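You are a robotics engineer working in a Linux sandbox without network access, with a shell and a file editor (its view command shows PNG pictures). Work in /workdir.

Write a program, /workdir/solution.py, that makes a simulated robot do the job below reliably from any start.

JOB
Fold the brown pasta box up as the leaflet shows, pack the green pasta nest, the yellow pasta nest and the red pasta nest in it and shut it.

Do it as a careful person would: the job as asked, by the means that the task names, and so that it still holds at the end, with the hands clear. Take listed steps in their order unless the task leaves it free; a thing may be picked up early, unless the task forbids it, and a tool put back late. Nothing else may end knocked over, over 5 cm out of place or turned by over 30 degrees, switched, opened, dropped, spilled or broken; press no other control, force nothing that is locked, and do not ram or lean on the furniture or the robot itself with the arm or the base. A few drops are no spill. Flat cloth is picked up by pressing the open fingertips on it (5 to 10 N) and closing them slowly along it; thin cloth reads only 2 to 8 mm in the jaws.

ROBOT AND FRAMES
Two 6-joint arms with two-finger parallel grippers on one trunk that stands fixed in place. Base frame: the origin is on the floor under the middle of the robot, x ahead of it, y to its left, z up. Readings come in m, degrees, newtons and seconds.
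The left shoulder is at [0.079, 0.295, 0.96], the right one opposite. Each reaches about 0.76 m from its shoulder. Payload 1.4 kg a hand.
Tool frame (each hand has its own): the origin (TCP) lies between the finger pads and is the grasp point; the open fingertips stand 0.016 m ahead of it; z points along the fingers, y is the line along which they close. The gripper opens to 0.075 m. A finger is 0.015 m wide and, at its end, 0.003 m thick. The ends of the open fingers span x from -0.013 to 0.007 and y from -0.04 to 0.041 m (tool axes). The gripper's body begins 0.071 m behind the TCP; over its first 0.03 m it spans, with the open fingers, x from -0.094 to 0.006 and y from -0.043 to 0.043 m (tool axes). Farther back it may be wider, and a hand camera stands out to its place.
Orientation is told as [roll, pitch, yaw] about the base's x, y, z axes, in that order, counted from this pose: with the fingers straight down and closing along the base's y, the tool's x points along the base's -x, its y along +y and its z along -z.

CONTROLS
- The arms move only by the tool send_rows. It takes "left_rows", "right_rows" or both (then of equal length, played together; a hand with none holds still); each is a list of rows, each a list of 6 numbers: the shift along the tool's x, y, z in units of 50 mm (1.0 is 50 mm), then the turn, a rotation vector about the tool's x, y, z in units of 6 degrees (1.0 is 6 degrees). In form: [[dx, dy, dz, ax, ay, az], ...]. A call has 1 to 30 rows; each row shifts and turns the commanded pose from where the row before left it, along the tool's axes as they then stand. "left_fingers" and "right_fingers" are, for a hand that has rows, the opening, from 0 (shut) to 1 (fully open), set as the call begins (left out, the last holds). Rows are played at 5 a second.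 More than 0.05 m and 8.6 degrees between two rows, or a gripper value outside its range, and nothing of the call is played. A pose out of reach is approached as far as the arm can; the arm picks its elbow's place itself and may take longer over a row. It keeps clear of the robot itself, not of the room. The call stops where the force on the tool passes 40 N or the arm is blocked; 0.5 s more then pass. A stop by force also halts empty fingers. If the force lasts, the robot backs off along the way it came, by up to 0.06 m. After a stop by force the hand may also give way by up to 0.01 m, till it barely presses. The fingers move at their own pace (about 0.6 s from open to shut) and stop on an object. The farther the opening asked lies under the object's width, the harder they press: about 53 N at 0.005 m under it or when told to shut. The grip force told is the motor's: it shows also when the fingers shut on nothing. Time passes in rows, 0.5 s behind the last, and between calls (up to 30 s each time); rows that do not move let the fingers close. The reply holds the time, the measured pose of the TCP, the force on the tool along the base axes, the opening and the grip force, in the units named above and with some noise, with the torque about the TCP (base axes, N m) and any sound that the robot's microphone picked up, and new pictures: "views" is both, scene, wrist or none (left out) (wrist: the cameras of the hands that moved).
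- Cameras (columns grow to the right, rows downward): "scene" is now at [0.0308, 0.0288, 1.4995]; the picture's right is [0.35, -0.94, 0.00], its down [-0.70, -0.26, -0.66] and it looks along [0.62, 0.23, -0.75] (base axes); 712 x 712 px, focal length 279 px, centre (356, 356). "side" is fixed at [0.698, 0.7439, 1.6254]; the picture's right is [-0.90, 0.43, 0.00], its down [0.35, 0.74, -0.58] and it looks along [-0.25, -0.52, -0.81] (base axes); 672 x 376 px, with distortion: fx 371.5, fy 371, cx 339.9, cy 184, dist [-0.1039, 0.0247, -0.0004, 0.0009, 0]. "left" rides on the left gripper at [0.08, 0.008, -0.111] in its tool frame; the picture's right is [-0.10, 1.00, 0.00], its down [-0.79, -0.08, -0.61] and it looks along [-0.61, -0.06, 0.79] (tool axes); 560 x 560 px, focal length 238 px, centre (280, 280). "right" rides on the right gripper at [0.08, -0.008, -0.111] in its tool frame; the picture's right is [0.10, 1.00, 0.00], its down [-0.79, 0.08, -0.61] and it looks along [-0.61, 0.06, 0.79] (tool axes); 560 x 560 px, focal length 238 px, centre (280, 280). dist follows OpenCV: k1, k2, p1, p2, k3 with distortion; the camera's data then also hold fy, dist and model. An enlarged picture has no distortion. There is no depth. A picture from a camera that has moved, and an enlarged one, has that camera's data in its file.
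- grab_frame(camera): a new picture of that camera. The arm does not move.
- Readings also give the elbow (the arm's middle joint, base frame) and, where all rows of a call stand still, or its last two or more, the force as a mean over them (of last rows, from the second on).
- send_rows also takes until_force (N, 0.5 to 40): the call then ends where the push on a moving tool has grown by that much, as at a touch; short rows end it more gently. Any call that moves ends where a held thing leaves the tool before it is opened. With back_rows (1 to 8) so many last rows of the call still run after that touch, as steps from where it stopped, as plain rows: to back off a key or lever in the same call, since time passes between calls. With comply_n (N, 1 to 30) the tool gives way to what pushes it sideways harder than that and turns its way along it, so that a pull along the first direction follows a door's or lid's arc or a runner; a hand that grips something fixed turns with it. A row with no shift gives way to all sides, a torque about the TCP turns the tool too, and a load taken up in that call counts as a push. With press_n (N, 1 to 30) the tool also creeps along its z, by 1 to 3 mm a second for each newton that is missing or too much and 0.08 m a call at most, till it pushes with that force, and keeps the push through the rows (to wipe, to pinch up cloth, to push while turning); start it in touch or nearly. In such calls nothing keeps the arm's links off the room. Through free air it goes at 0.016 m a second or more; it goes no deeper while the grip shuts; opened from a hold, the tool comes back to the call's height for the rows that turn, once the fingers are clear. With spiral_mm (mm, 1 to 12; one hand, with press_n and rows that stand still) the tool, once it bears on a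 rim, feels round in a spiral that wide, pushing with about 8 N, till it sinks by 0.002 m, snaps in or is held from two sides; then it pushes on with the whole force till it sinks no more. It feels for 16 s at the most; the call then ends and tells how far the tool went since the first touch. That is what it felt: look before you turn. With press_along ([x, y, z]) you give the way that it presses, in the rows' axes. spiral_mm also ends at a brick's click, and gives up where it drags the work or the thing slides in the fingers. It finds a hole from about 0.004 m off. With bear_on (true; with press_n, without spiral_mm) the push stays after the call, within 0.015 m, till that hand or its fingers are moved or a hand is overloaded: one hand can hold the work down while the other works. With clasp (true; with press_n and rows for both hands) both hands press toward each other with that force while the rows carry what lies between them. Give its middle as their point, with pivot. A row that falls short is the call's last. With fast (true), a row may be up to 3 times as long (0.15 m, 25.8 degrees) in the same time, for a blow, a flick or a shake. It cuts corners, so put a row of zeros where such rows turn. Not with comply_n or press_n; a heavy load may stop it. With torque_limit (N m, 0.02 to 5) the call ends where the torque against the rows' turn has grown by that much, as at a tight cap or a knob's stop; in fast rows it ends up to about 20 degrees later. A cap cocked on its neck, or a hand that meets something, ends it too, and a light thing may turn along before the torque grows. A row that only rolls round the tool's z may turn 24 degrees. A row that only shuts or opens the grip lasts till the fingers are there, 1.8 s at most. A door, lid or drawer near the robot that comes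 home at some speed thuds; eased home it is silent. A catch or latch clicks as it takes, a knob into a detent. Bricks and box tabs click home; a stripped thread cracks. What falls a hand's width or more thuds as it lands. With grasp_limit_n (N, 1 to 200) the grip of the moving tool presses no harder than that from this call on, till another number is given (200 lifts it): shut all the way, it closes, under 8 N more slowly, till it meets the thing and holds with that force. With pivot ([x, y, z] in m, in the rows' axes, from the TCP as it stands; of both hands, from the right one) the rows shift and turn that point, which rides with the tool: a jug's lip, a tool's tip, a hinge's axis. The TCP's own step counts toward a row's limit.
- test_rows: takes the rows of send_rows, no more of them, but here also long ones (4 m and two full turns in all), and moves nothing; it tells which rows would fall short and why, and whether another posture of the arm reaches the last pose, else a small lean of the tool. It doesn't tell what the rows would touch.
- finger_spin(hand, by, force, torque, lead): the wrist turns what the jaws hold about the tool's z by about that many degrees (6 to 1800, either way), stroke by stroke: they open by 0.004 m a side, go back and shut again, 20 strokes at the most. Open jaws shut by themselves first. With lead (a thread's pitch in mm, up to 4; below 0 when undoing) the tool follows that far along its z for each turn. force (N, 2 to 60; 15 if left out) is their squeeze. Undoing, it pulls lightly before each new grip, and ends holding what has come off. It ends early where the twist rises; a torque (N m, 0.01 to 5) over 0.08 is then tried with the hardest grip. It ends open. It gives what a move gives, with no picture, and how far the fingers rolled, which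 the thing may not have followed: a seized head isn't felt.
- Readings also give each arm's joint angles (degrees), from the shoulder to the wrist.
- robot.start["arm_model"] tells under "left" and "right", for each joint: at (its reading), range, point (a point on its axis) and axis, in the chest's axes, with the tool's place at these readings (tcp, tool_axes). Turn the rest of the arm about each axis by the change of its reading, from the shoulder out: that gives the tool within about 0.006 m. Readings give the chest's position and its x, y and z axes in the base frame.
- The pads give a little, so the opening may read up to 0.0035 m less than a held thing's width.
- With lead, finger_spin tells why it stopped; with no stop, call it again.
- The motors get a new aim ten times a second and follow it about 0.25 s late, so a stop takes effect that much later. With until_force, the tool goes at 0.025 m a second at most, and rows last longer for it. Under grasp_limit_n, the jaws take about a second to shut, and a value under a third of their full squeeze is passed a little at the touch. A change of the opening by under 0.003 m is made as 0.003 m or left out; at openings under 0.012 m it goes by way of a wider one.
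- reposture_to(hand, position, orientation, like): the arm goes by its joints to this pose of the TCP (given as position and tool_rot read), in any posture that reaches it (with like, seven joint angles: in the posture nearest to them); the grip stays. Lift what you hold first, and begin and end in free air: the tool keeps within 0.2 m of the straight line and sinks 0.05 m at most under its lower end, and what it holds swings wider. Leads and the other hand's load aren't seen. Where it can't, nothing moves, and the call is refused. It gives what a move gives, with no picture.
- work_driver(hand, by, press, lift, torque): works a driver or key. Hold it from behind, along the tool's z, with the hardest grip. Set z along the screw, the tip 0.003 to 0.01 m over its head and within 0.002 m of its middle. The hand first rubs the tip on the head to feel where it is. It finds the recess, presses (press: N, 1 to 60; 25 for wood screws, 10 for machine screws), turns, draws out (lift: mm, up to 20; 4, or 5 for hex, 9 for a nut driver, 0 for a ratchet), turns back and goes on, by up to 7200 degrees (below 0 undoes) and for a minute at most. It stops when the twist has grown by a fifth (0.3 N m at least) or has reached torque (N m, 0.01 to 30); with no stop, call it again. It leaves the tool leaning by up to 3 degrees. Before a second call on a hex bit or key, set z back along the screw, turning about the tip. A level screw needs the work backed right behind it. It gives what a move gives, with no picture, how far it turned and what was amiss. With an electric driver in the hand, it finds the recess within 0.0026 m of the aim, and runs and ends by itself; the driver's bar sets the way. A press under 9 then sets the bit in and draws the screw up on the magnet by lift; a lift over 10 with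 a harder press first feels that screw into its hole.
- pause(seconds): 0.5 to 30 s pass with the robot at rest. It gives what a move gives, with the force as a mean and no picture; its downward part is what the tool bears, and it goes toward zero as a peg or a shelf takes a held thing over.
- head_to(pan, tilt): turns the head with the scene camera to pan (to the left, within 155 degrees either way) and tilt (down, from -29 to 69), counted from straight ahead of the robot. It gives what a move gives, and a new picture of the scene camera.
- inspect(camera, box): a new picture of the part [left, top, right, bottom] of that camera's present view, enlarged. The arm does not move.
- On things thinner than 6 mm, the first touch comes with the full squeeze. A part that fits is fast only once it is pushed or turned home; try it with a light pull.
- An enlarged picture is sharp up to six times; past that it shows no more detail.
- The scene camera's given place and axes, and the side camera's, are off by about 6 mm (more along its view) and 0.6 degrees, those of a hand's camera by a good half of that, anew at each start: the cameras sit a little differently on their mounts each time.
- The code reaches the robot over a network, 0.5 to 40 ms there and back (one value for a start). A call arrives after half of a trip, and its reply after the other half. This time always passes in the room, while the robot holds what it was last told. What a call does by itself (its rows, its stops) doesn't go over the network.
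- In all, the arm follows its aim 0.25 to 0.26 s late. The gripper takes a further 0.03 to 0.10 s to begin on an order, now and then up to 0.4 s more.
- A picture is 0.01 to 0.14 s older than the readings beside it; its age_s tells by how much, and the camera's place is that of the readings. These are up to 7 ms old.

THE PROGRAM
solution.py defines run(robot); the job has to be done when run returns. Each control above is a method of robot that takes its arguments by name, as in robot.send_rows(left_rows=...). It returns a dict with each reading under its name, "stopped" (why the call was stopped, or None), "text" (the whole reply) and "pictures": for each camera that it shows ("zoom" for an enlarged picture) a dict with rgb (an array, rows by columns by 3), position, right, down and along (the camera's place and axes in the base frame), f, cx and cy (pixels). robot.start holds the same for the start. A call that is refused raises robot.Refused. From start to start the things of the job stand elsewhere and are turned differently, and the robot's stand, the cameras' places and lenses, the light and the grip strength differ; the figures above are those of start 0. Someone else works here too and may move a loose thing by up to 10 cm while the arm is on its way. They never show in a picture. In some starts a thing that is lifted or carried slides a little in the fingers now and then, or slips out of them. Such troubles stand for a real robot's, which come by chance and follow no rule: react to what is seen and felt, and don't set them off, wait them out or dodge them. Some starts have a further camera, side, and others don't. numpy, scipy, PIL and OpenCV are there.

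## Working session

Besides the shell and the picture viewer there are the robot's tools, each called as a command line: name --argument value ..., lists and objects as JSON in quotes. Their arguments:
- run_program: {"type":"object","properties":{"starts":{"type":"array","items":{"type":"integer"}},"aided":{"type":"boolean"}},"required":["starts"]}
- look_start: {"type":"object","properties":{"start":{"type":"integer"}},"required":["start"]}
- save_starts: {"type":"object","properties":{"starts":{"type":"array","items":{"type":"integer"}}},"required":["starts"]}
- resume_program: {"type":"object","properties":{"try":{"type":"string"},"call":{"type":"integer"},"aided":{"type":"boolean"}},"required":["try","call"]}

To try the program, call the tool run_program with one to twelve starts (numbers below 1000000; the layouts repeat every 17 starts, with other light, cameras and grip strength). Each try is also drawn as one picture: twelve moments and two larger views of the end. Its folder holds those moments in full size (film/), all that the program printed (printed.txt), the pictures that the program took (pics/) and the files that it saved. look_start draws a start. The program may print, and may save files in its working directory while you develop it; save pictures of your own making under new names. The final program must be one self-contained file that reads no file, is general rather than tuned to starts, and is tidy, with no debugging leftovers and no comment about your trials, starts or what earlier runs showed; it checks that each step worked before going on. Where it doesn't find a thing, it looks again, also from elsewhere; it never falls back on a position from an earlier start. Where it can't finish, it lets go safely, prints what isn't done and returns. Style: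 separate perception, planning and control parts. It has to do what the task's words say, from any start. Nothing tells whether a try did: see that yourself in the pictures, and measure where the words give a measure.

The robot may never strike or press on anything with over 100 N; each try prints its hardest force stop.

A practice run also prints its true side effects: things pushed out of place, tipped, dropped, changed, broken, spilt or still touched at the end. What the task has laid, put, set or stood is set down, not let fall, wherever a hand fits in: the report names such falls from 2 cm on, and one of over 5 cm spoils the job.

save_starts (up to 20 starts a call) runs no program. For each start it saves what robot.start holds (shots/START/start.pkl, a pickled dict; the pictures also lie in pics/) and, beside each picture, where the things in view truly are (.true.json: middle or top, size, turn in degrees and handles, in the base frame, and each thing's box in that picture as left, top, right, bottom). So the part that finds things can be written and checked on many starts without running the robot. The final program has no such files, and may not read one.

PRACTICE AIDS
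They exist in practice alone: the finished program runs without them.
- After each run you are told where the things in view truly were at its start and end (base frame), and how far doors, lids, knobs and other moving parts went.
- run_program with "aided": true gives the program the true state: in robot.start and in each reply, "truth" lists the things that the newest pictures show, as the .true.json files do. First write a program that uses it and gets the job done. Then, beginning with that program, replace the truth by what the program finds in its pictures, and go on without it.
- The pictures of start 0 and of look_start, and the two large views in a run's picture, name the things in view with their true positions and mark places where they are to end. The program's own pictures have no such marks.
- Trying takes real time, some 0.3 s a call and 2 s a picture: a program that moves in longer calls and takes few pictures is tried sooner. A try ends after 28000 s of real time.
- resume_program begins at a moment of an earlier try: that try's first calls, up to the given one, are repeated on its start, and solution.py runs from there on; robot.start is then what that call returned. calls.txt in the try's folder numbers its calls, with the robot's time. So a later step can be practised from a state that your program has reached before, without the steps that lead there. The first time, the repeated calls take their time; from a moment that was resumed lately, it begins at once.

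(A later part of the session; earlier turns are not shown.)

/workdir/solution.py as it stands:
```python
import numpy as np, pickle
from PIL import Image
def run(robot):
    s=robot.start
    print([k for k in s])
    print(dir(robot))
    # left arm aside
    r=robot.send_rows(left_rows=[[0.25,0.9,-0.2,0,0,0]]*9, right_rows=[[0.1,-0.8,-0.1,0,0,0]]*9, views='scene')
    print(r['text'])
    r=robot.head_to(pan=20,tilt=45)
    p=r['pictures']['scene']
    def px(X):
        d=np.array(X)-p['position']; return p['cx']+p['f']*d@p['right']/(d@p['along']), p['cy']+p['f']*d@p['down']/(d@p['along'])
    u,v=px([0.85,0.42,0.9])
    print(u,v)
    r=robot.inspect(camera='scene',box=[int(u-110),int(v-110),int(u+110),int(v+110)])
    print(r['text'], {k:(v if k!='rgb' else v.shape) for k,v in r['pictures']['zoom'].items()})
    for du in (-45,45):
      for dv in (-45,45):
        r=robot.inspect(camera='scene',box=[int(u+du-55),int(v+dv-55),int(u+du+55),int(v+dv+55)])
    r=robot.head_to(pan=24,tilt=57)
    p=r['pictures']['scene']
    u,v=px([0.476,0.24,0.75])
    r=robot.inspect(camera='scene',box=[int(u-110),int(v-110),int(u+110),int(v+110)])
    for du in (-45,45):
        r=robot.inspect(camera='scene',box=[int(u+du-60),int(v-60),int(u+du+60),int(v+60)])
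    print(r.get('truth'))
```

run_program --starts '[3]' --aided true

```text
start 3: the program ran to its end; ended at 5 s after 11 calls; force stops 0; side effects: none; picture: runs/002_start3/film.png
truly, at the start (base frame, m): brown pasta box middle [0.476, 0.171, 0.751], turned 0.0 degrees; green pasta nest middle [0.352, -0.139, 0.771], turned -95.0 degrees; brown pasta box inside top [0.476, 0.173, 0.753], turned 0.0 degrees; yellow pasta nest middle [0.442, -0.148, 0.771], turned -45.0 degrees; red pasta nest middle [0.531, -0.156, 0.771], turned 5.0 degrees; brown pasta box left side middle [0.36, 0.171, 0.751], turned to 0.0 degrees (shut 90.0, open 0.0); brown pasta box left back ear middle [0.361, 0.271, 0.751], turned to 0.0 degrees (shut 90.0, open 0.0); brown pasta box left front ear middle [0.36, 0.069, 0.751], turned to -0.0 degrees (shut 90.0, open 0.0); brown pasta box back wall middle [0.476, 0.272, 0.751], turned to -0.0 degrees (shut 90.0, open 0.0); brown pasta box front wall middle [0.476, 0.07, 0.751], turned to -0.0 degrees (shut 90.0, open 0.0); brown pasta box wall top middle [0.476, 0.043, 0.751], turned to -0.0 degrees (shut 90.0, open 0.0); brown pasta box left lid wing middle [0.371, 0.371, 0.751], turned to 0.0 degrees (shut 90.0, open 0.0); pasta board middle [0.442, -0.148, 0.754], turned -95.0 degrees; brown pasta box inner wall middle [0.476, 0.016, 0.751], turned to 0.0 degrees (shut 90.0, open 0.0); brown pasta box lid middle [0.476, 0.367, 0.751], turned to 0.0 degrees (shut 90.0, open 0.0); brown pasta box right side middle [0.592, 0.171, 0.751], turned to 0.0 degrees (shut 90.0, open 0.0)
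truly, at the end (base frame, m): brown pasta box middle [0.476, 0.171, 0.751], turned 0.0 degrees; green pasta nest middle [0.352, -0.139, 0.771], turned -95.0 degrees; brown pasta box inside top [0.476, 0.173, 0.753], turned 0.0 degrees; yellow pasta nest middle [0.442, -0.148, 0.771], turned -45.0 degrees; red pasta nest middle [0.531, -0.156, 0.771], turned 5.0 degrees; brown pasta box left lid wing middle [0.371, 0.371, 0.751], turned to 0.0 degrees (shut 90.0, open 0.0); brown pasta box lid flap middle [0.476, 0.458, 0.751], turned to 0.0 degrees (shut 90.0, open 0.0); brown pasta box left back ear middle [0.361, 0.271, 0.751], turned to 0.0 degrees (shut 90.0, open 0.0); brown pasta box lid middle [0.476, 0.367, 0.751], turned to 0.0 degrees (shut 90.0, open 0.0); brown pasta box back wall middle [0.476, 0.272, 0.751], turned to -0.0 degrees (shut 90.0, open 0.0); pasta board middle [0.442, -0.148, 0.754], turned -95.0 degrees; brown pasta box left side middle [0.36, 0.171, 0.751], turned to 0.0 degrees (shut 90.0, open 0.0); brown pasta box right lid wing middle [0.581, 0.37, 0.751], turned to 0.0 degrees (shut 90.0, open 0.0)
truly, parts that move: brown pasta box left side turns from 90 (shut) to 0 (open) degrees: 0 at the start, 0 to 0 on the way, 0 at the end; brown pasta box left back ear turns from 90 (shut) to 0 (open) degrees: 0 at the start, 0 to 0 on the way, 0 at the end; brown pasta box left front ear turns from 90 (shut) to 0 (open) degrees: -0 at the start, -0 to -0 on the way, -0 at the end; brown pasta box back wall turns from 90 (shut) to 0 (open) degrees: -0 at the start, -0 to -0 on the way, -0 at the end; brown pasta box front wall turns from 90 (shut) to 0 (open) degrees: -0 at the start, -0 to -0 on the way, -0 at the end; brown pasta box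 wall top turns from 90 (shut) to 0 (open) degrees: -0 at the start, -0 to -0 on the way, -0 at the end; brown pasta box left lid wing turns from 90 (shut) to 0 (open) degrees: 0 at the start, 0 to 0 on the way, 0 at the end; brown pasta box inner wall turns from 90 (shut) to 0 (open) degrees: 0 at the start, 0 to 0 on the way, 0 at the end
.5049]), 'right': array([ 0.3411, -0.94  ,  0.    ]), 'down': array([-0.6646, -0.2412, -0.7072]), 'along': array([ 0.6648,  0.2413, -0.707 ]), 'f': 1053.9, 'cx': 446.6, 'cy': 563.1, 'age_s': 0.022, 'rgb': (712, 712, 3)}
[{'name': 'brown pasta box', 'centre': [0.476, 0.171, 0.751], 'size': [0.183, 0.153, 0.003], 'yaw': 0.0, 'tilt': 0, 'foot_top_z': [0.75, 0.753]}, {'name': 'green pasta nest', 'centre': [0.352, -0.139, 0.771], 'size': [0.054, 0.054, 0.024], 'yaw': -95.0, 'tilt': 0, 'foot_top_z': [0.759, 0.783]}, {'name': 'brown pasta box inside', 'top': [0.476, 0.173, 0.753], 'size': [0.156, 0.116], 'yaw': 0.0}, {'name': 'yellow pasta nest', 'centre': [0.442, -0.148, 0.771], 'size': [0.054, 0.054, 0.024], 'yaw': -45.0, 'tilt': 0, 'foot_top_z': [0.759, 0.783]}, {'name': 'red pasta nest', 'centre': [0.531, -0.156, 0.771], 'size': [0.054, 0.054, 0.024], 'yaw': 5.0, 'tilt': 0, 'foot_top_z': [0.759, 0.783]}, {'name': 'brown pasta box left lid wing', 'centre': [0.371, 0.371, 0.751], 'handles': [[0.357, 0.382, 0.751]], 'moves': 'turns', 'axis': [0.0, 1.0, 0.0], 'pivot': [0.389, 0.368, 0.751], 'now': 0.0, 'shut_open': [90.0, 0.0]}, {'name': 'brown pasta box lid flap', 'centre': [0.476, 0.458, 0.751], 'handles': [[0.476, 0.471, 0.751]], 'moves': 'turns', 'axis': [1.0, 0.0, 0.0], 'pivot': [0.476, 0.439, 0.751], 'now': 0.0, 'shut_open': [90.0, 0.0]}, {'name': 'brown pasta box left back ear', 'centre': [0.361, 0.271, 0.751], 'handles': [[0.37, 0.292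, 0.751]], 'moves': 'turns', 'axis': [1.0, 0.0, 0.0], 'pivot': [0.36, 0.244, 0.751], 'now': 0.0, 'shut_open': [90.0, 0.0]}, {'name': 'brown pasta box lid', 'centre': [0.476, 0.367, 0.751], 'moves': 'turns', 'axis': [1.0, 0.0, 0.0], 'pivot': [0.476, 0.296, 0.751], 'now': 0.0, 'shut_open': [90.0, 0.0]}, {'name': 'brown pasta box back wall', 'centre': [0.476, 0.272, 0.751], 'moves': 'turns', 'axis': [1.0, 0.0, 0.0], 'pivot': [0.476, 0.248, 0.751], 'now': -0.0, 'shut_open': [90.0, 0.0]}, {'name': 'pasta board', 'centre': [0.442, -0.148, 0.754], 'size': [0.11, 0.28, 0.009], 'yaw': -95.0, 'tilt': 0, 'foot_top_z': [0.75, 0.759]}, {'name': 'brown pasta box left side', 'centre': [0.36, 0.171, 0.751], 'moves': 'turns', 'axis': [0.0, 1.0, 0.0], 'pivot': [0.385, 0.171, 0.751], 'now': 0.0, 'shut_open': [90.0, 0.0]}, {'name': 'brown pasta box right lid wing', 'centre': [0.581, 0.37, 0.751], 'handles': [[0.595, 0.382, 0.751]], 'moves': 'turns', 'axis': [0.0, -1.0, 0.0], 'pivot': [0.563, 0.368, 0.751], 'now': 0.0, 'shut_open': [90.0, 0.0]}]
```

```bash
cd /workdir; ls -R runs/002_start3; head -c 2500 runs/002_start3/printed.txt; cat runs/002_start3/calls.txt
```

```text
runs/002_start3:
calls.txt
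film
film.png
pics
printed.txt
solution.py

runs/002_start3/film:
00_0s.png
01_0s.png
02_2s.png
03_2s.png
04_2s.png
05_3s.png
06_3s.png
07_4s.png
08_4s.png
09_4s.png
10_5s.png
11_5s.png

runs/002_start3/pics:
000_left.json
000_left.png
000_right.json
000_right.png
000_scene.json
000_scene.png
000_side.json
000_side.png
001_scene.json
001_scene.png
002_scene.json
002_scene.png
003_zoom.json
003_zoom.png
004_zoom.json
004_zoom.png
005_zoom.json
005_zoom.png
006_zoom.json
006_zoom.png
007_zoom.json
007_zoom.png
008_scene.json
008_scene.png
009_zoom.json
009_zoom.png
010_zoom.json
010_zoom.png
011_zoom.json
011_zoom.png
['stopped', 'text', 't', 'left_position', 'left_tool_rot', 'left_contact_force', 'left_torque', 'left_finger_gap', 'left_grip_force', 'left_joint angles', 'left_elbow', 'right_position', 'right_tool_rot', 'right_contact_force', 'right_torque', 'right_finger_gap', 'right_grip_force', 'right_joint angles', 'right_elbow', 'chest position', 'chest axes', 'head pan, tilt', 'truth', 'pictures', 'arm_model']
['Refused', '__class__', '__copy__', '__deepcopy__', '__delattr__', '__dict__', '__dir__', '__doc__', '__eq__', '__firstlineno__', '__format__', '__ge__', '__getattr__', '__getattribute__', '__getstate__', '__gt__', '__hash__', '__init__', '__init_subclass__', '__le__', '__lt__', '__module__', '__ne__', '__new__', '__reduce__', '__reduce_ex__', '__repr__', '__setattr__', '__sizeof__', '__static_attributes__', '__str__', '__subclasshook__', '__weakref__', '_answer', '_n', 'start']
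t: 1.8
left_position: [0.2756, 0.4544, 1.0205]
left_tool_rot: [0.1, 0.0, -0.1]
left_contact_force: [-3.9, -3.3, -2.4]
left_torque: [0.06, 0.03, 0.01]
left_finger_gap: 0.0749
left_grip_force: 0.1
left_joint angles: [-30.7, 7.0, 0.0, 87.9, 85.0, 90.1, -30.7]
left_elbow: [0.1048, 0.3269, 1.222]
right_position: [0.2816, -0.3543, 1.0324]
right_tool_rot: [-0.3, 0.3, -0.1]
right_contact_force: [-1.2, 0.2, -1.6]
right_torque: [-0.06, -0.04, -0.06]
right_finger_gap: 0.0749
right_grip_force: 0.0
right_joint angles: [-11.4, 1.0, 0.0, 91.7, 87.5, 90.3, -11.3]
right_elbow: [0.0841, -0.3051, 1.2239]
right hand out of reach, approached as far as the arm can: row 6 (row 6: joint 4 at its end (1 is at the shoulder); short by 0.011 m and 0.0 degrees)
left joints allow a turn about the tool's z of: [90.0, -160.0]
right joints allow a turn about the tool's z of: [100.0, -70.0]
chest position: [0.0001, -0.0001, 0.9599]
chest axes: [[1.0, 0.0, 0.0], [0.0, 1.0, 0.0], [0.0, 0.0, 1.0]]
head pan, tilt: [2.9, 60.5]
328.6849225541633 292.14509734953
3.24 times; it has an f, cx and cy of its own {'position': array([0.0344, 0.0291, 1.5049]), 'right': array([ 0.3411, -0.94  ,  0.    ]), 'down': array([-0.6646, -0.2412, -0.7072]), 'along': array([ 0.6648,  0.2413, -0.707 ]), 'f': 1053.9, 'cx': 446.6, 'cy': 563.1, 'age_s': 0.022, 'rgb': (712, 712, 3)}
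[{'name': 'brown pasta box', 'centre': [0.476, 0.171, 0.751], 'size': [0.183, 0.153, 0.003], 'yaw': 0.0, 'tilt': 0, 'foot_top_z': [0.75, 0.753]}, {'name': 'green pasta nest', 'centre': [0.352, -0.139, 0.771], 'size': [0.054, 0.054, 0.024], 'yaw': -95.0, 'tilt': 0, 'foo1 1.8 s send_rows
2 3.0 s head_to
3 3.0 s inspect
4 3.1 s inspect
5 3.2 s inspect
6 3.2 s inspect
7 3.3 s inspect
8 4.5 s head_to
9 4.5 s inspect
10 4.5 s inspect
11 4.6 s inspect
```

View /workdir/runs/002_start3/pics/003_zoom.png

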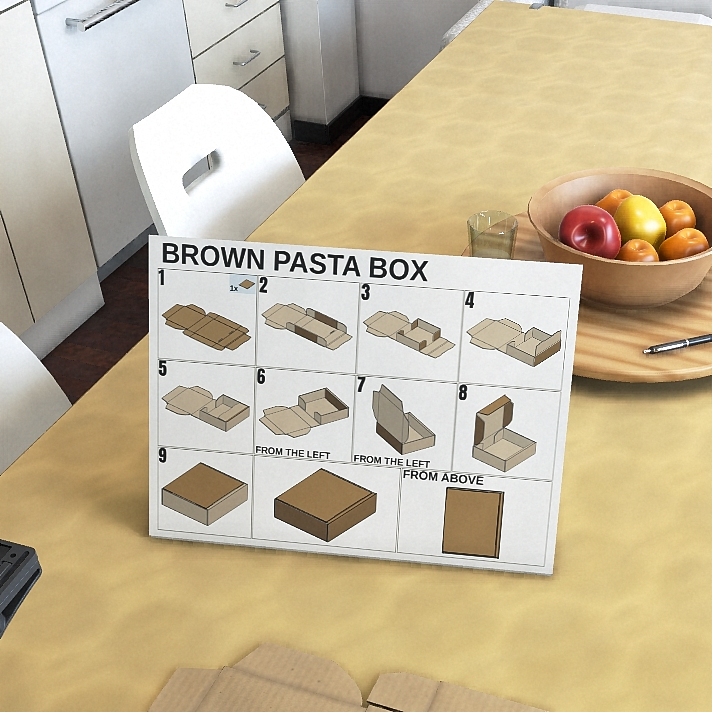

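View /workdir/runs/002_start3/pics/009_zoom.png

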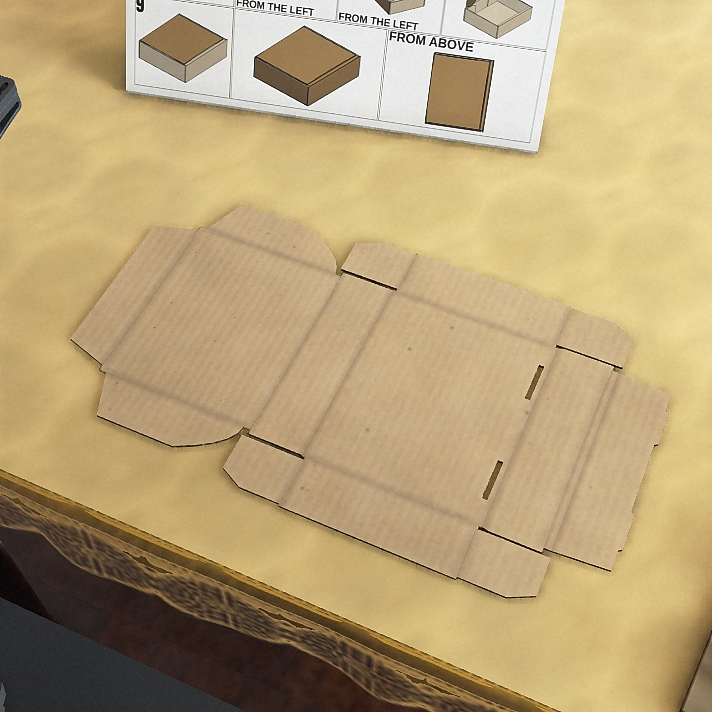

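```bash
cd /workdir; python3 -c "
from PIL import Image
g=Image.new('RGB',(1424,1424))
for k,(n,p) in enumerate(zip((4,5,6,7),((0,0),(0,712),(712,0),(712,712)))):
    g.paste(Image.open(f'runs/002_start3/pics/00{n}_zoom.png'),p)
g.save('/tmp/a.png')
"
```

```text
(no output)
```

View /tmp/a.png

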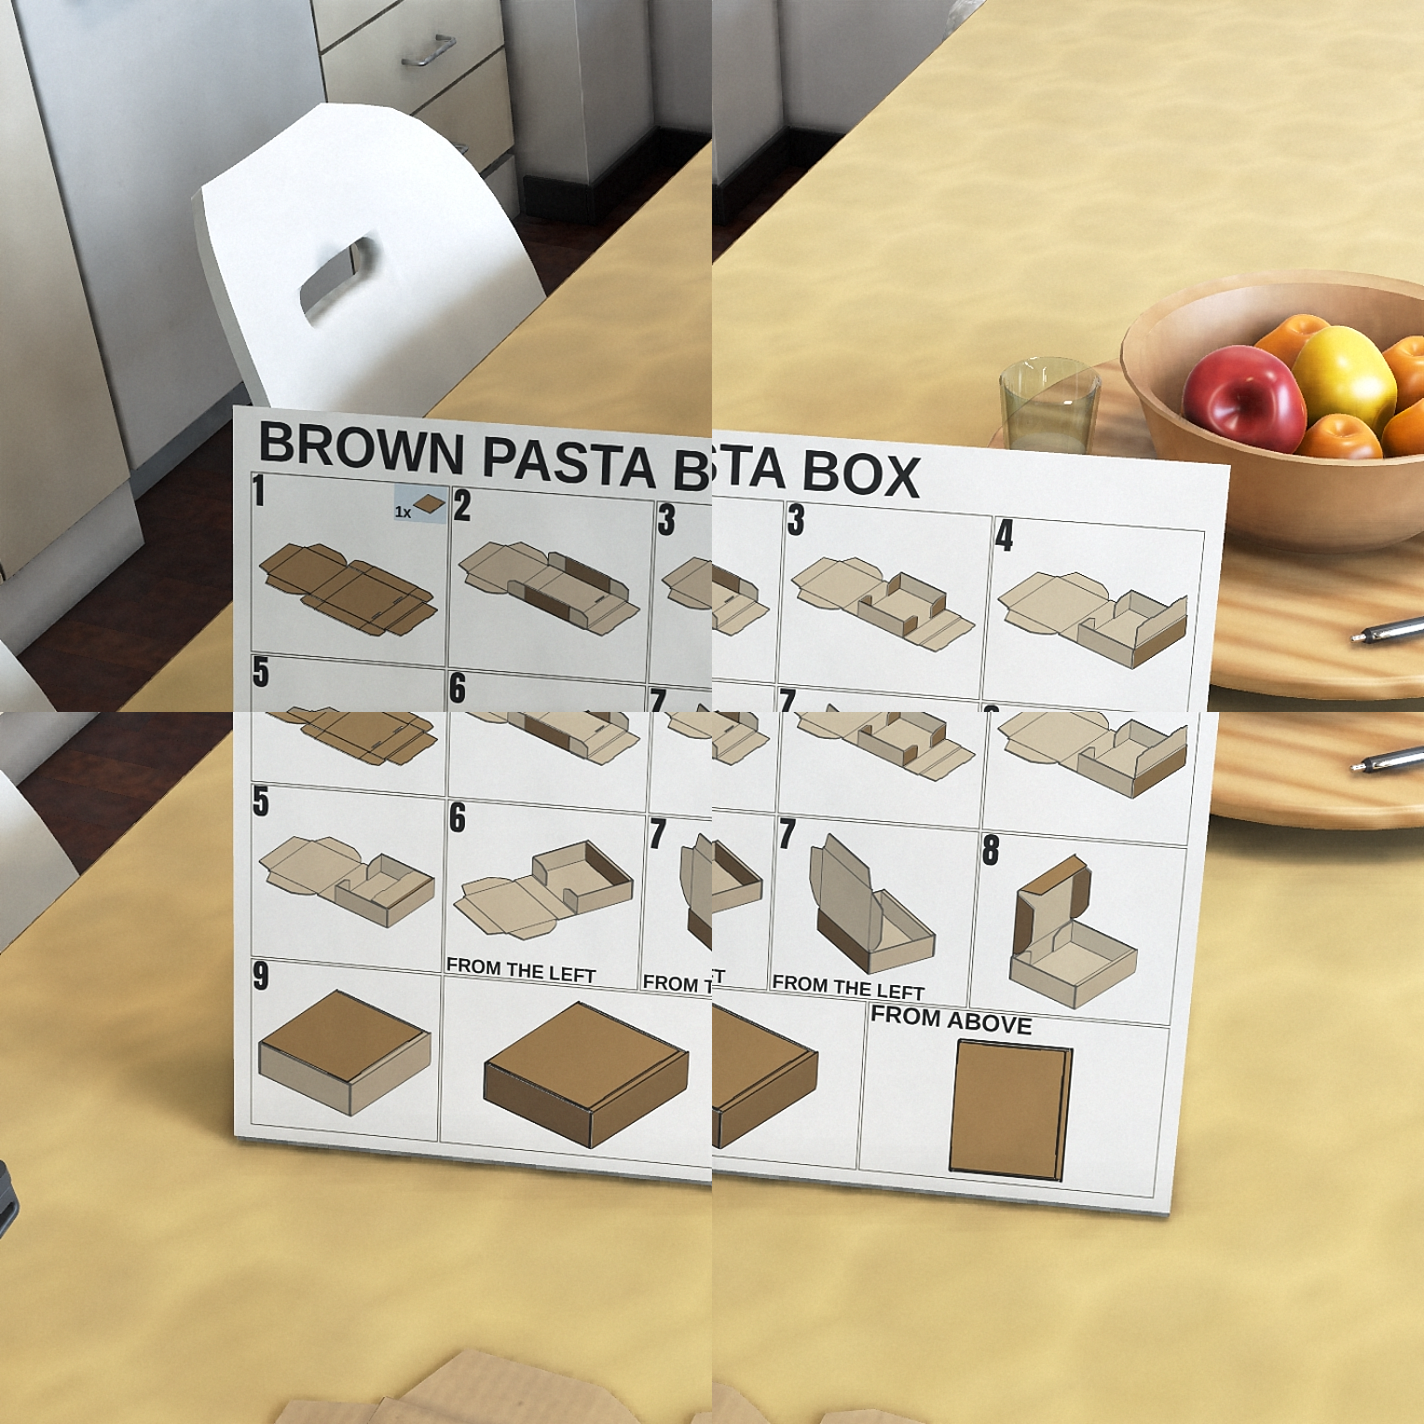

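```bash
cd /workdir; mkdir -p dev
cat > dev/base.py <<'EOF'
import numpy as np, pickle, json
from scipy.spatial.transform import Rotation as Rot
np.set_printoptions(precision=4, suppress=True, linewidth=160)
DOWN = np.diag([-1.0, 1.0, -1.0])
def rpy(r, p, y): return Rot.from_euler('xyz', [r, p, y], degrees=True).as_matrix() @ DOWN
def to_rpy(R): return Rot.from_matrix(R @ DOWN).as_euler('xyz', degrees=True)
def pose(p, R):
    T = np.eye(4); T[:3, :3] = R; T[:3, 3] = p; return T
def read_pose(r, h): return pose(r[h + '_position'], rpy(*r[h + '_tool_rot']))
def between(A, B, s):
    w = Rot.from_matrix(A[:3, :3].T @ B[:3, :3]).as_rotvec()
    return pose(A[:3, 3] + s * (B[:3, 3] - A[:3, 3]), A[:3, :3] @ Rot.from_rotvec(s * w).as_matrix())
def row(A, B):
    d = A[:3, :3].T @ (B[:3, 3] - A[:3, 3])
    w = Rot.from_matrix(A[:3, :3].T @ B[:3, :3]).as_rotvec(degrees=True)
    return [float(v) for v in np.r_[d / 0.05, w / 6.0]]
def steps(A, B, step, turn):
    r = np.array(row(A, B))
    return max(1, int(np.ceil(max(np.linalg.norm(r[:3]) * 0.05 / step, np.linalg.norm(r[3:]) * 6 / turn) - 1e-9)))
class Rig:
    def __init__(s, robot):
        s.robot = robot; s.r = robot.start
        s.cmd = {h: read_pose(s.r, h) for h in ('left', 'right')}
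    def at(s, h): return read_pose(s.r, h)
    def go(s, left=None, right=None, step=0.04, turn=8.0, lf=None, rf=None, hold=0, **kw):
        way = {h: (w if isinstance(w, list) else [w]) for h, w in (('left', left), ('right', right)) if w is not None}
        n = max(len(w) for w in way.values())
        for h in way: way[h] = way[h] + [way[h][-1]] * (n - len(way[h]))
        path = {h: [s.cmd[h]] for h in way}
        for i in range(n):
            k = max(steps(path[h][-1], way[h][i], step, turn) for h in way)
            for h in way:
                A = path[h][-1]
                path[h] += [between(A, way[h][i], (j + 1) / k) for j in range(k)]
        for h in way: path[h] += [path[h][-1]] * hold
        N = len(next(iter(path.values()))) - 1
        for a in range(0, N, 30):
            b = min(N, a + 30); args = dict(kw)
            if b < N: args.pop('views', None)
            for h, f in (('left', lf), ('right', rf)):
                if h in way:
                    args[h + '_rows'] = [row(path[h][i], path[h][i + 1]) for i in range(a, b)]
                    if f is not None: args[h + '_fingers'] = f
            s.r = s.robot.send_rows(**args)
            short = 'out of reach' in s.r['text']
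            if s.r['stopped'] or short:
                print('STOP', s.r['stopped'], [l for l in s.r['text'].split('\n') if 'reach' in l or 'stop' in l.lower()])
                for h in way: s.cmd[h] = s.at(h)
                return False
            for h in way: s.cmd[h] = path[h][b]
        return True
    def say(s, tag, *hs):
        for h in hs:
            T = s.at(h); e = np.array(row(s.cmd[h], T))
            print(f"{tag} t={s.r['t']} {h[0]} p={T[:3,3]} d={np.round((T[:3,3]-s.cmd[h][:3,3])*1000,1)} dr={np.round(e[3:]*6,1)} F={s.r[h+'_contact_force']} g={s.r[h+'_finger_gap']}")
    def zoom(s, X, half, cam='scene', pic=None):
        p = pic or s.scene
        d = np.array(X) - p['position']
        u, v = p['cx'] + p['f'] * d @ p['right'] / (d @ p['along']), p['cy'] + p['f'] * d @ p['down'] / (d @ p['along'])
        H, W = p['rgb'].shape[:2]
        u = min(max(u, half), W - half); v = min(max(v, half), H - half)
        return s.robot.inspect(camera=cam, box=[int(u - half), int(v - half), int(u + half), int(v + half)])
    def head(s, pan, tilt):
        s.r = s.robot.head_to(pan=pan, tilt=tilt); s.scene = s.r['pictures']['scene']
def angles(r):
    return ' '.join(f"{t['name'][16:].replace(' ','_')}={t['now']:.0f}" for t in sorted(r.get('truth', []), key=lambda t: t['name']) if 'now' in t) + ' | ' + ' '.join(f"{t['centre']} {t['yaw']} tilt {t['tilt']}" for t in r.get('truth', []) if t['name'] == 'brown pasta box')
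EOF
cat > dev/e1.py <<'EOF'
def run(robot):
    g=Rig(robot); g.say('start','left','right')
    g.head(10,55)
    for i in range(3):
        g.go(left=g.cmd['left'],hold=1); g.say('zero','left')
    T=g.cmd['left'].copy()
    for d in (0.002,0.004,0.006,0.008,0.006,0.004,0.002,0.0,-0.002,-0.004):
        A=T.copy(); A[1,3]+=d; g.go(left=A); g.say(f'y{d}','left')
    for d in (0.002,0.004,0.006,0.008,0.006,0.004,0.002,0.0,-0.002,-0.004):
        A=T.copy(); A[2,3]+=d; g.go(left=A); g.say(f'z{d}','left')
    # show the gripper
    g.go(left=pose([0.5,0.05,1.1],rpy(0,-80,0)),right=pose([0.4,-0.35,1.0],rpy(0,0,0))); g.say('show','left','right')
    g.zoom([0.45,0.05,1.1],90)
    g.go(left=pose([0.5,0.05,1.1],rpy(0,-80,0)@Rot.from_euler('z',90,degrees=True).as_matrix()),lf=0); g.say('show','left')
    g.zoom([0.45,0.05,1.1],90)
    g.go(left=pose([0.45,0.1,1.1],rpy(0,-50,0)@Rot.from_euler('z',90,degrees=True).as_matrix()),lf=0); g.say('show','left')
    g.zoom([0.42,0.1,1.13],90)
    g.go(left=pose([0.45,0.1,1.1],rpy(0,-50,0)),lf=0,views='wrist'); g.say('show','left')
    g.zoom([0.42,0.1,1.13],90)
    g.go(left=pose([0.45,0.1,1.1],rpy(0,-50,0)),lf=1,hold=3); g.say('show','left')
    g.zoom([0.42,0.1,1.13],90)
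    print(g.r['text'])
EOF
cat dev/base.py dev/e1.py > solution.py
```

```text
(no output)
```

run_program --starts '[3]'

```text
start 3: the program ran to its end; ended at 31 s after 34 calls; force stops 0; side effects: none; picture: runs/003_start3/film.png
truly, at the start (base frame, m): brown pasta box middle [0.476, 0.171, 0.751], turned 0.0 degrees; green pasta nest middle [0.352, -0.139, 0.771], turned -95.0 degrees; brown pasta box inside top [0.476, 0.173, 0.753], turned 0.0 degrees; yellow pasta nest middle [0.442, -0.148, 0.771], turned -45.0 degrees; red pasta nest middle [0.531, -0.156, 0.771], turned 5.0 degrees; brown pasta box left side middle [0.36, 0.171, 0.751], turned to 0.0 degrees (shut 90.0, open 0.0); brown pasta box left back ear middle [0.361, 0.271, 0.751], turned to 0.0 degrees (shut 90.0, open 0.0); brown pasta box left front ear middle [0.36, 0.069, 0.751], turned to -0.0 degrees (shut 90.0, open 0.0); brown pasta box back wall middle [0.476, 0.272, 0.751], turned to -0.0 degrees (shut 90.0, open 0.0); brown pasta box front wall middle [0.476, 0.07, 0.751], turned to -0.0 degrees (shut 90.0, open 0.0); brown pasta box wall top middle [0.476, 0.043, 0.751], turned to -0.0 degrees (shut 90.0, open 0.0); brown pasta box left lid wing middle [0.371, 0.371, 0.751], turned to 0.0 degrees (shut 90.0, open 0.0); pasta board middle [0.442, -0.148, 0.754], turned -95.0 degrees; brown pasta box inner wall middle [0.476, 0.016, 0.751], turned to 0.0 degrees (shut 90.0, open 0.0); brown pasta box lid middle [0.476, 0.367, 0.751], turned to 0.0 degrees (shut 90.0, open 0.0); brown pasta box right side middle [0.592, 0.171, 0.751], turned to 0.0 degrees (shut 90.0, open 0.0)
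truly, at the end (base frame, m): brown pasta box middle [0.476, 0.171, 0.751], turned 0.0 degrees; green pasta nest middle [0.352, -0.139, 0.771], turned -95.0 degrees; brown pasta box inside top [0.476, 0.173, 0.753], turned 0.0 degrees; yellow pasta nest middle [0.442, -0.148, 0.771], turned -45.0 degrees; red pasta nest middle [0.531, -0.156, 0.771], turned 5.0 degrees; pasta board middle [0.442, -0.148, 0.754], turned -95.0 degrees; brown pasta box front wall middle [0.476, 0.07, 0.751], turned to -0.0 degrees (shut 90.0, open 0.0); brown pasta box wall top middle [0.476, 0.043, 0.751], turned to -0.0 degrees (shut 90.0, open 0.0); brown pasta box inner wall middle [0.476, 0.016, 0.751], turned to 0.0 degrees (shut 90.0, open 0.0); brown pasta box left front ear middle [0.36, 0.069, 0.751], turned to -0.0 degrees (shut 90.0, open 0.0); brown pasta box left side middle [0.36, 0.171, 0.751], turned to 0.0 degrees (shut 90.0, open 0.0); brown pasta box right front ear middle [0.592, 0.069, 0.751], turned to -0.0 degrees (shut 90.0, open 0.0); brown pasta box right side middle [0.592, 0.171, 0.751], turned to 0.0 degrees (shut 90.0, open 0.0); brown pasta box back wall middle [0.476, 0.272, 0.751], turned to -0.0 degrees (shut 90.0, open 0.0); brown pasta box left back ear middle [0.361, 0.271, 0.751], turned to 0.0 degrees (shut 90.0, open 0.0); brown pasta box right back ear middle [0.592, 0.271, 0.751], turned to 0.0 degrees (shut 90.0, open 0.0)
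truly, parts that move: brown pasta box left side turns from 90 (shut) to 0 (open) degrees: 0 at the start, 0 to 0 on the way, 0 at the end; brown pasta box left back ear turns from 90 (shut) to 0 (open) degrees: 0 at the start, 0 to 0 on the way, 0 at the end; brown pasta box left front ear turns from 90 (shut) to 0 (open) degrees: -0 at the start, -0 to -0 on the way, -0 at the end; brown pasta box back wall turns from 90 (shut) to 0 (open) degrees: -0 at the start, -0 to -0 on the way, -0 at the end; brown pasta box front wall turns from 90 (shut) to 0 (open) degrees: -0 at the start, -0 to -0 on the way, -0 at the end; brown pasta box wall top turns from 90 (shut) to 0 (open) degrees: -0 at the start, -0 to -0 on the way, -0 at the end; brown pasta box left lid wing turns from 90 (shut) to 0 (open) degrees: 0 at the start, 0 to 0 on the way, 0 at the end; brown pasta box inner wall turns from 90 (shut) to 0 (open) degrees: 0 at the start, 0 to 0 on the way, 0 at the end
1 -0.2 -0.1] F=[4.6, -2.1, 0.3] g=0.0749
z0.004 t=12.8 l p=[0.3502 0.1818 0.9648] d=[ 0.2 -0.6 -1.8] dr=[-0.  -0.  -0.1] F=[0.8, -0.2, -2.2] g=0.0749
z0.006 t=13.5 l p=[0.3505 0.1817 0.9672] d=[ 0.5 -0.7 -1.4] dr=[-0.  -0.  -0.1] F=[-1.3, -0.2, -2.0] g=0.0749
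z0.008 t=14.3 l p=[0.3502 0.182  0.9685] d=[ 0.2 -0.4 -2.1] dr=[-0.  -0.  -0.1] F=[-0.7, -0.4, -1.3] g=0.0749
z0.006 t=15.0 l p=[0.3502 0.1825 0.9681] d=[ 0.2  0.1 -0.5] dr=[ 0.   0.1 -0.2] F=[3.0, -1.0, 1.0] g=0.0749
z0.004 t=15.8 l p=[0.3497 0.1825 0.9673] d=[-0.3  0.1  0.7] dr=[-0.1  0.2 -0.1] F=[1.9, -2.0, 0.6] g=0.0749
z0.002 t=16.5 l p=[0.3494 0.1824 0.965 ] d=[-0.6  0.   0.4] dr=[-0.1  0.2 -0.1] F=[1.8, 0.3, 1.4] g=0.0749
z0.0 t=17.2 l p=[0.3496 0.1823 0.9633] d=[-0.4 -0.1  0.7] dr=[-0.1  0.2 -0.2] F=[1.3, -0.8, 1.6] g=0.0749
z-0.002 t=17.9 l p=[0.3493 0.1822 0.9608] d=[-0.7 -0.2  0.2] dr=[-0.1  0.2 -0.1] F=[1.9, -0.2, 1.2] g=0.0749
z-0.004 t=18.7 l p=[0.3488 0.1824 0.9592] d=[-1.2  0.   0.6] dr=[-0.1  0.2 -0.1] F=[3.5, -1.7, 0.7] g=0.0749
show t=21.4 l p=[0.4994 0.0499 1.1012] d=[-0.6 -0.1  1.2] dr=[ 0.3  0.1 -0.4] F=[-0.8, 0.1, 2.5] g=0.0749
show t=21.4 r p=[ 0.3996 -0.3498  1.0007] d=[-0.4  0.2  0.7] dr=[ 0.3 -0.1  0.3] F=[-6.1, 0.9, -4.3] g=0.0749
show t=24.4 l p=[0.4992 0.0501 1.1005] d=[-0.8  0.1  0.5] dr=[ 0.2 -0.2 -0.3] F=[1.7, -0.7, 2.1] g=0.0
show t=25.8 l p=[0.4511 0.1    1.1001] d=[1.1 0.  0.1] dr=[-0.4  0.1  0. ] F=[1.5, -1.8, -0.5] g=0.0
show t=28.8 l p=[0.4498 0.1016 1.0984] d=[-0.2  1.6 -1.6] dr=[-0.   0.3  0.6] F=[2.4, -1.0, 0.4] g=0.0
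show t=30.6 l p=[0.4498 0.1003 1.1   ] d=[-0.2  0.3  0. ] dr=[0.  0.2 0.2] F=[1.9, -1.1, 1.4] g=0.0749
t: 30.6
left_position: [0.4498, 0.1003, 1.1]
left_tool_rot: [0.2, -49.8, -0.3]
left_contact_force: [1.9, -1.1, 1.4]
left_mean force: [1.0, -0.71, 0.56]
left_torque: [0.03, 0.0, 0.0]
left_finger_gap: 0.0749
left_grip_force: 0.0
left_joint angles: [34.4, 8.7, 0.0, 78.3, 48.7, 115.5, 23.7]
left_elbow: [0.1089, 0.266, 1.2211]
right_position: [0.4, -0.3499, 1.0007]
right_tool_rot: [-0.3, -0.2, -0.3]
right_contact_force: [-2.4, 0.2, -0.9]
right_mean force: [-2.98, 0.34, -1.18]
right_torque: [-0.02, -0.03, -0.03]
right_finger_gap: 0.0749
right_grip_force: 0.0
right_joint angles: [-7.3, 26.6, 0.0, 66.9, 86.3, 90.3, -7.0]
right_elbow: [0.1968, -0.318, 1.1963]
left joints allow a turn about the tool's z of: [140.0, -90.0]
chest position: [0.0001, -0.0001, 0.9599]
chest axes: [[1.0, 0.0, 0.0], [0.0, 1.0, 0.0], [0.0, 0.0, 1.0]]
head pan, tilt: [10.0, 54.9]
```

```bash
cd /workdir; cat > dev/grid.py <<'EOF'
import sys,glob
from PIL import Image, ImageDraw
# usage: grid.py out cols size files...
out,cols,size=sys.argv[1],int(sys.argv[2]),int(sys.argv[3]); fs=sys.argv[4:]
rows=(len(fs)+cols-1)//cols
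ims=[Image.open(f).convert('RGB') for f in fs]
h=max(int(size*im.height/im.width) for im in ims)
g=Image.new('RGB',(cols*size,rows*h))
for i,(f,im) in enumerate(zip(fs,ims)):
    im=im.resize((size,int(size*im.height/im.width)),Image.LANCZOS); ImageDraw.Draw(im).text((4,4),f.split('/')[-1][:-4],fill=(255,0,0))
    g.paste(im,((i%cols)*size,(i//cols)*h))
g.save(out)
EOF
head -18 runs/003_start3/printed.txt; python3 dev/grid.py /tmp/a.png 3 600 runs/003_start3/pics/*zoom.png runs/003_start3/pics/03*left.png
```

```text
start t=0.0 l p=[0.35   0.1824 0.9626] d=[0. 0. 0.] dr=[0. 0. 0.] F=[-0.1, 0.0, -0.5] g=0.0749
start t=0.0 r p=[ 0.3085 -0.1243  1.0065] d=[0. 0. 0.] dr=[0. 0. 0.] F=[-0.6, 0.0, 0.0] g=0.0749
zero t=2.1 l p=[0.3499 0.1825 0.9626] d=[-0.1  0.1  0. ] dr=[0. 0. 0.] F=[-0.8, -0.1, -0.2] g=0.0749
zero t=3.0 l p=[0.3499 0.1825 0.9626] d=[-0.1  0.1  0. ] dr=[0. 0. 0.] F=[0.1, -1.5, -0.1] g=0.0749
zero t=4.0 l p=[0.3499 0.1825 0.9626] d=[-0.1  0.1  0. ] dr=[0. 0. 0.] F=[-0.2, -0.2, 0.2] g=0.0749
y0.002 t=4.7 l p=[0.3502 0.1842 0.9628] d=[ 0.2 -0.2  0.2] dr=[-0.  -0.  -0.2] F=[0.4, 0.0, -0.6] g=0.0749
y0.004 t=5.5 l p=[0.3499 0.186  0.9621] d=[-0.1 -0.4 -0.5] dr=[-0.1  0.2 -0.2] F=[3.3, -1.8, 1.6] g=0.0749
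y0.006 t=6.2 l p=[0.3503 0.1878 0.9625] d=[ 0.3 -0.6 -0.1] dr=[-0.1  0.1 -0.2] F=[6.3, -3.1, -0.1] g=0.0749
y0.008 t=6.9 l p=[0.3498 0.1901 0.9622] d=[-0.2 -0.3 -0.4] dr=[-0.1  0.3 -0.1] F=[0.4, -0.5, -1.1] g=0.0749
y0.006 t=7.7 l p=[0.3502 0.1888 0.9627] d=[0.2 0.4 0.1] dr=[-0.1  0.1 -0. ] F=[-1.9, 0.6, -2.0] g=0.0749
y0.004 t=8.4 l p=[0.3498 0.187  0.9625] d=[-0.2  0.6 -0.1] dr=[-0.   0.1  0.3] F=[-2.2, 1.3, -1.1] g=0.0749
y0.002 t=9.1 l p=[0.3492 0.1853 0.9626] d=[-0.8  0.9  0. ] dr=[-0.   0.1  0.3] F=[-3.4, 2.4, -1.6] g=0.0749
y0.0 t=9.9 l p=[0.3499 0.1827 0.9629] d=[-0.1  0.3  0.3] dr=[-0.   0.   0.2] F=[-3.1, 1.5, -0.3] g=0.0749
y-0.002 t=10.6 l p=[0.3499 0.1809 0.9631] d=[-0.1  0.5  0.5] dr=[ 0.  -0.1  0.2] F=[-5.6, 2.7, -2.7] g=0.0749
y-0.004 t=11.3 l p=[0.3499 0.1786 0.9631] d=[-0.1  0.2  0.5] dr=[ 0.1 -0.2  0.3] F=[1.1, 0.7, -0.6] g=0.0749
z0.002 t=12.1 l p=[0.3509 0.1815 0.9645] d=[ 0.9 -0.9 -0.1] dr=[ 0.1 -0.2 -0.1] F=[4.6, -2.1, 0.3] g=0.0749
z0.004 t=12.8 l p=[0.3502 0.1818 0.9648] d=[ 0.2 -0.6 -1.8] dr=[-0.  -0.  -0.1] F=[0.8, -0.2, -2.2] g=0.0749
z0.006 t=13.5 l p=[0.3505 0.1817 0.9672] d=[ 0.5 -0.7 -1.4] dr=[-0.  -0.  -0.1] F=[-1.3, -0.2, -2.0] g=0.0749
```

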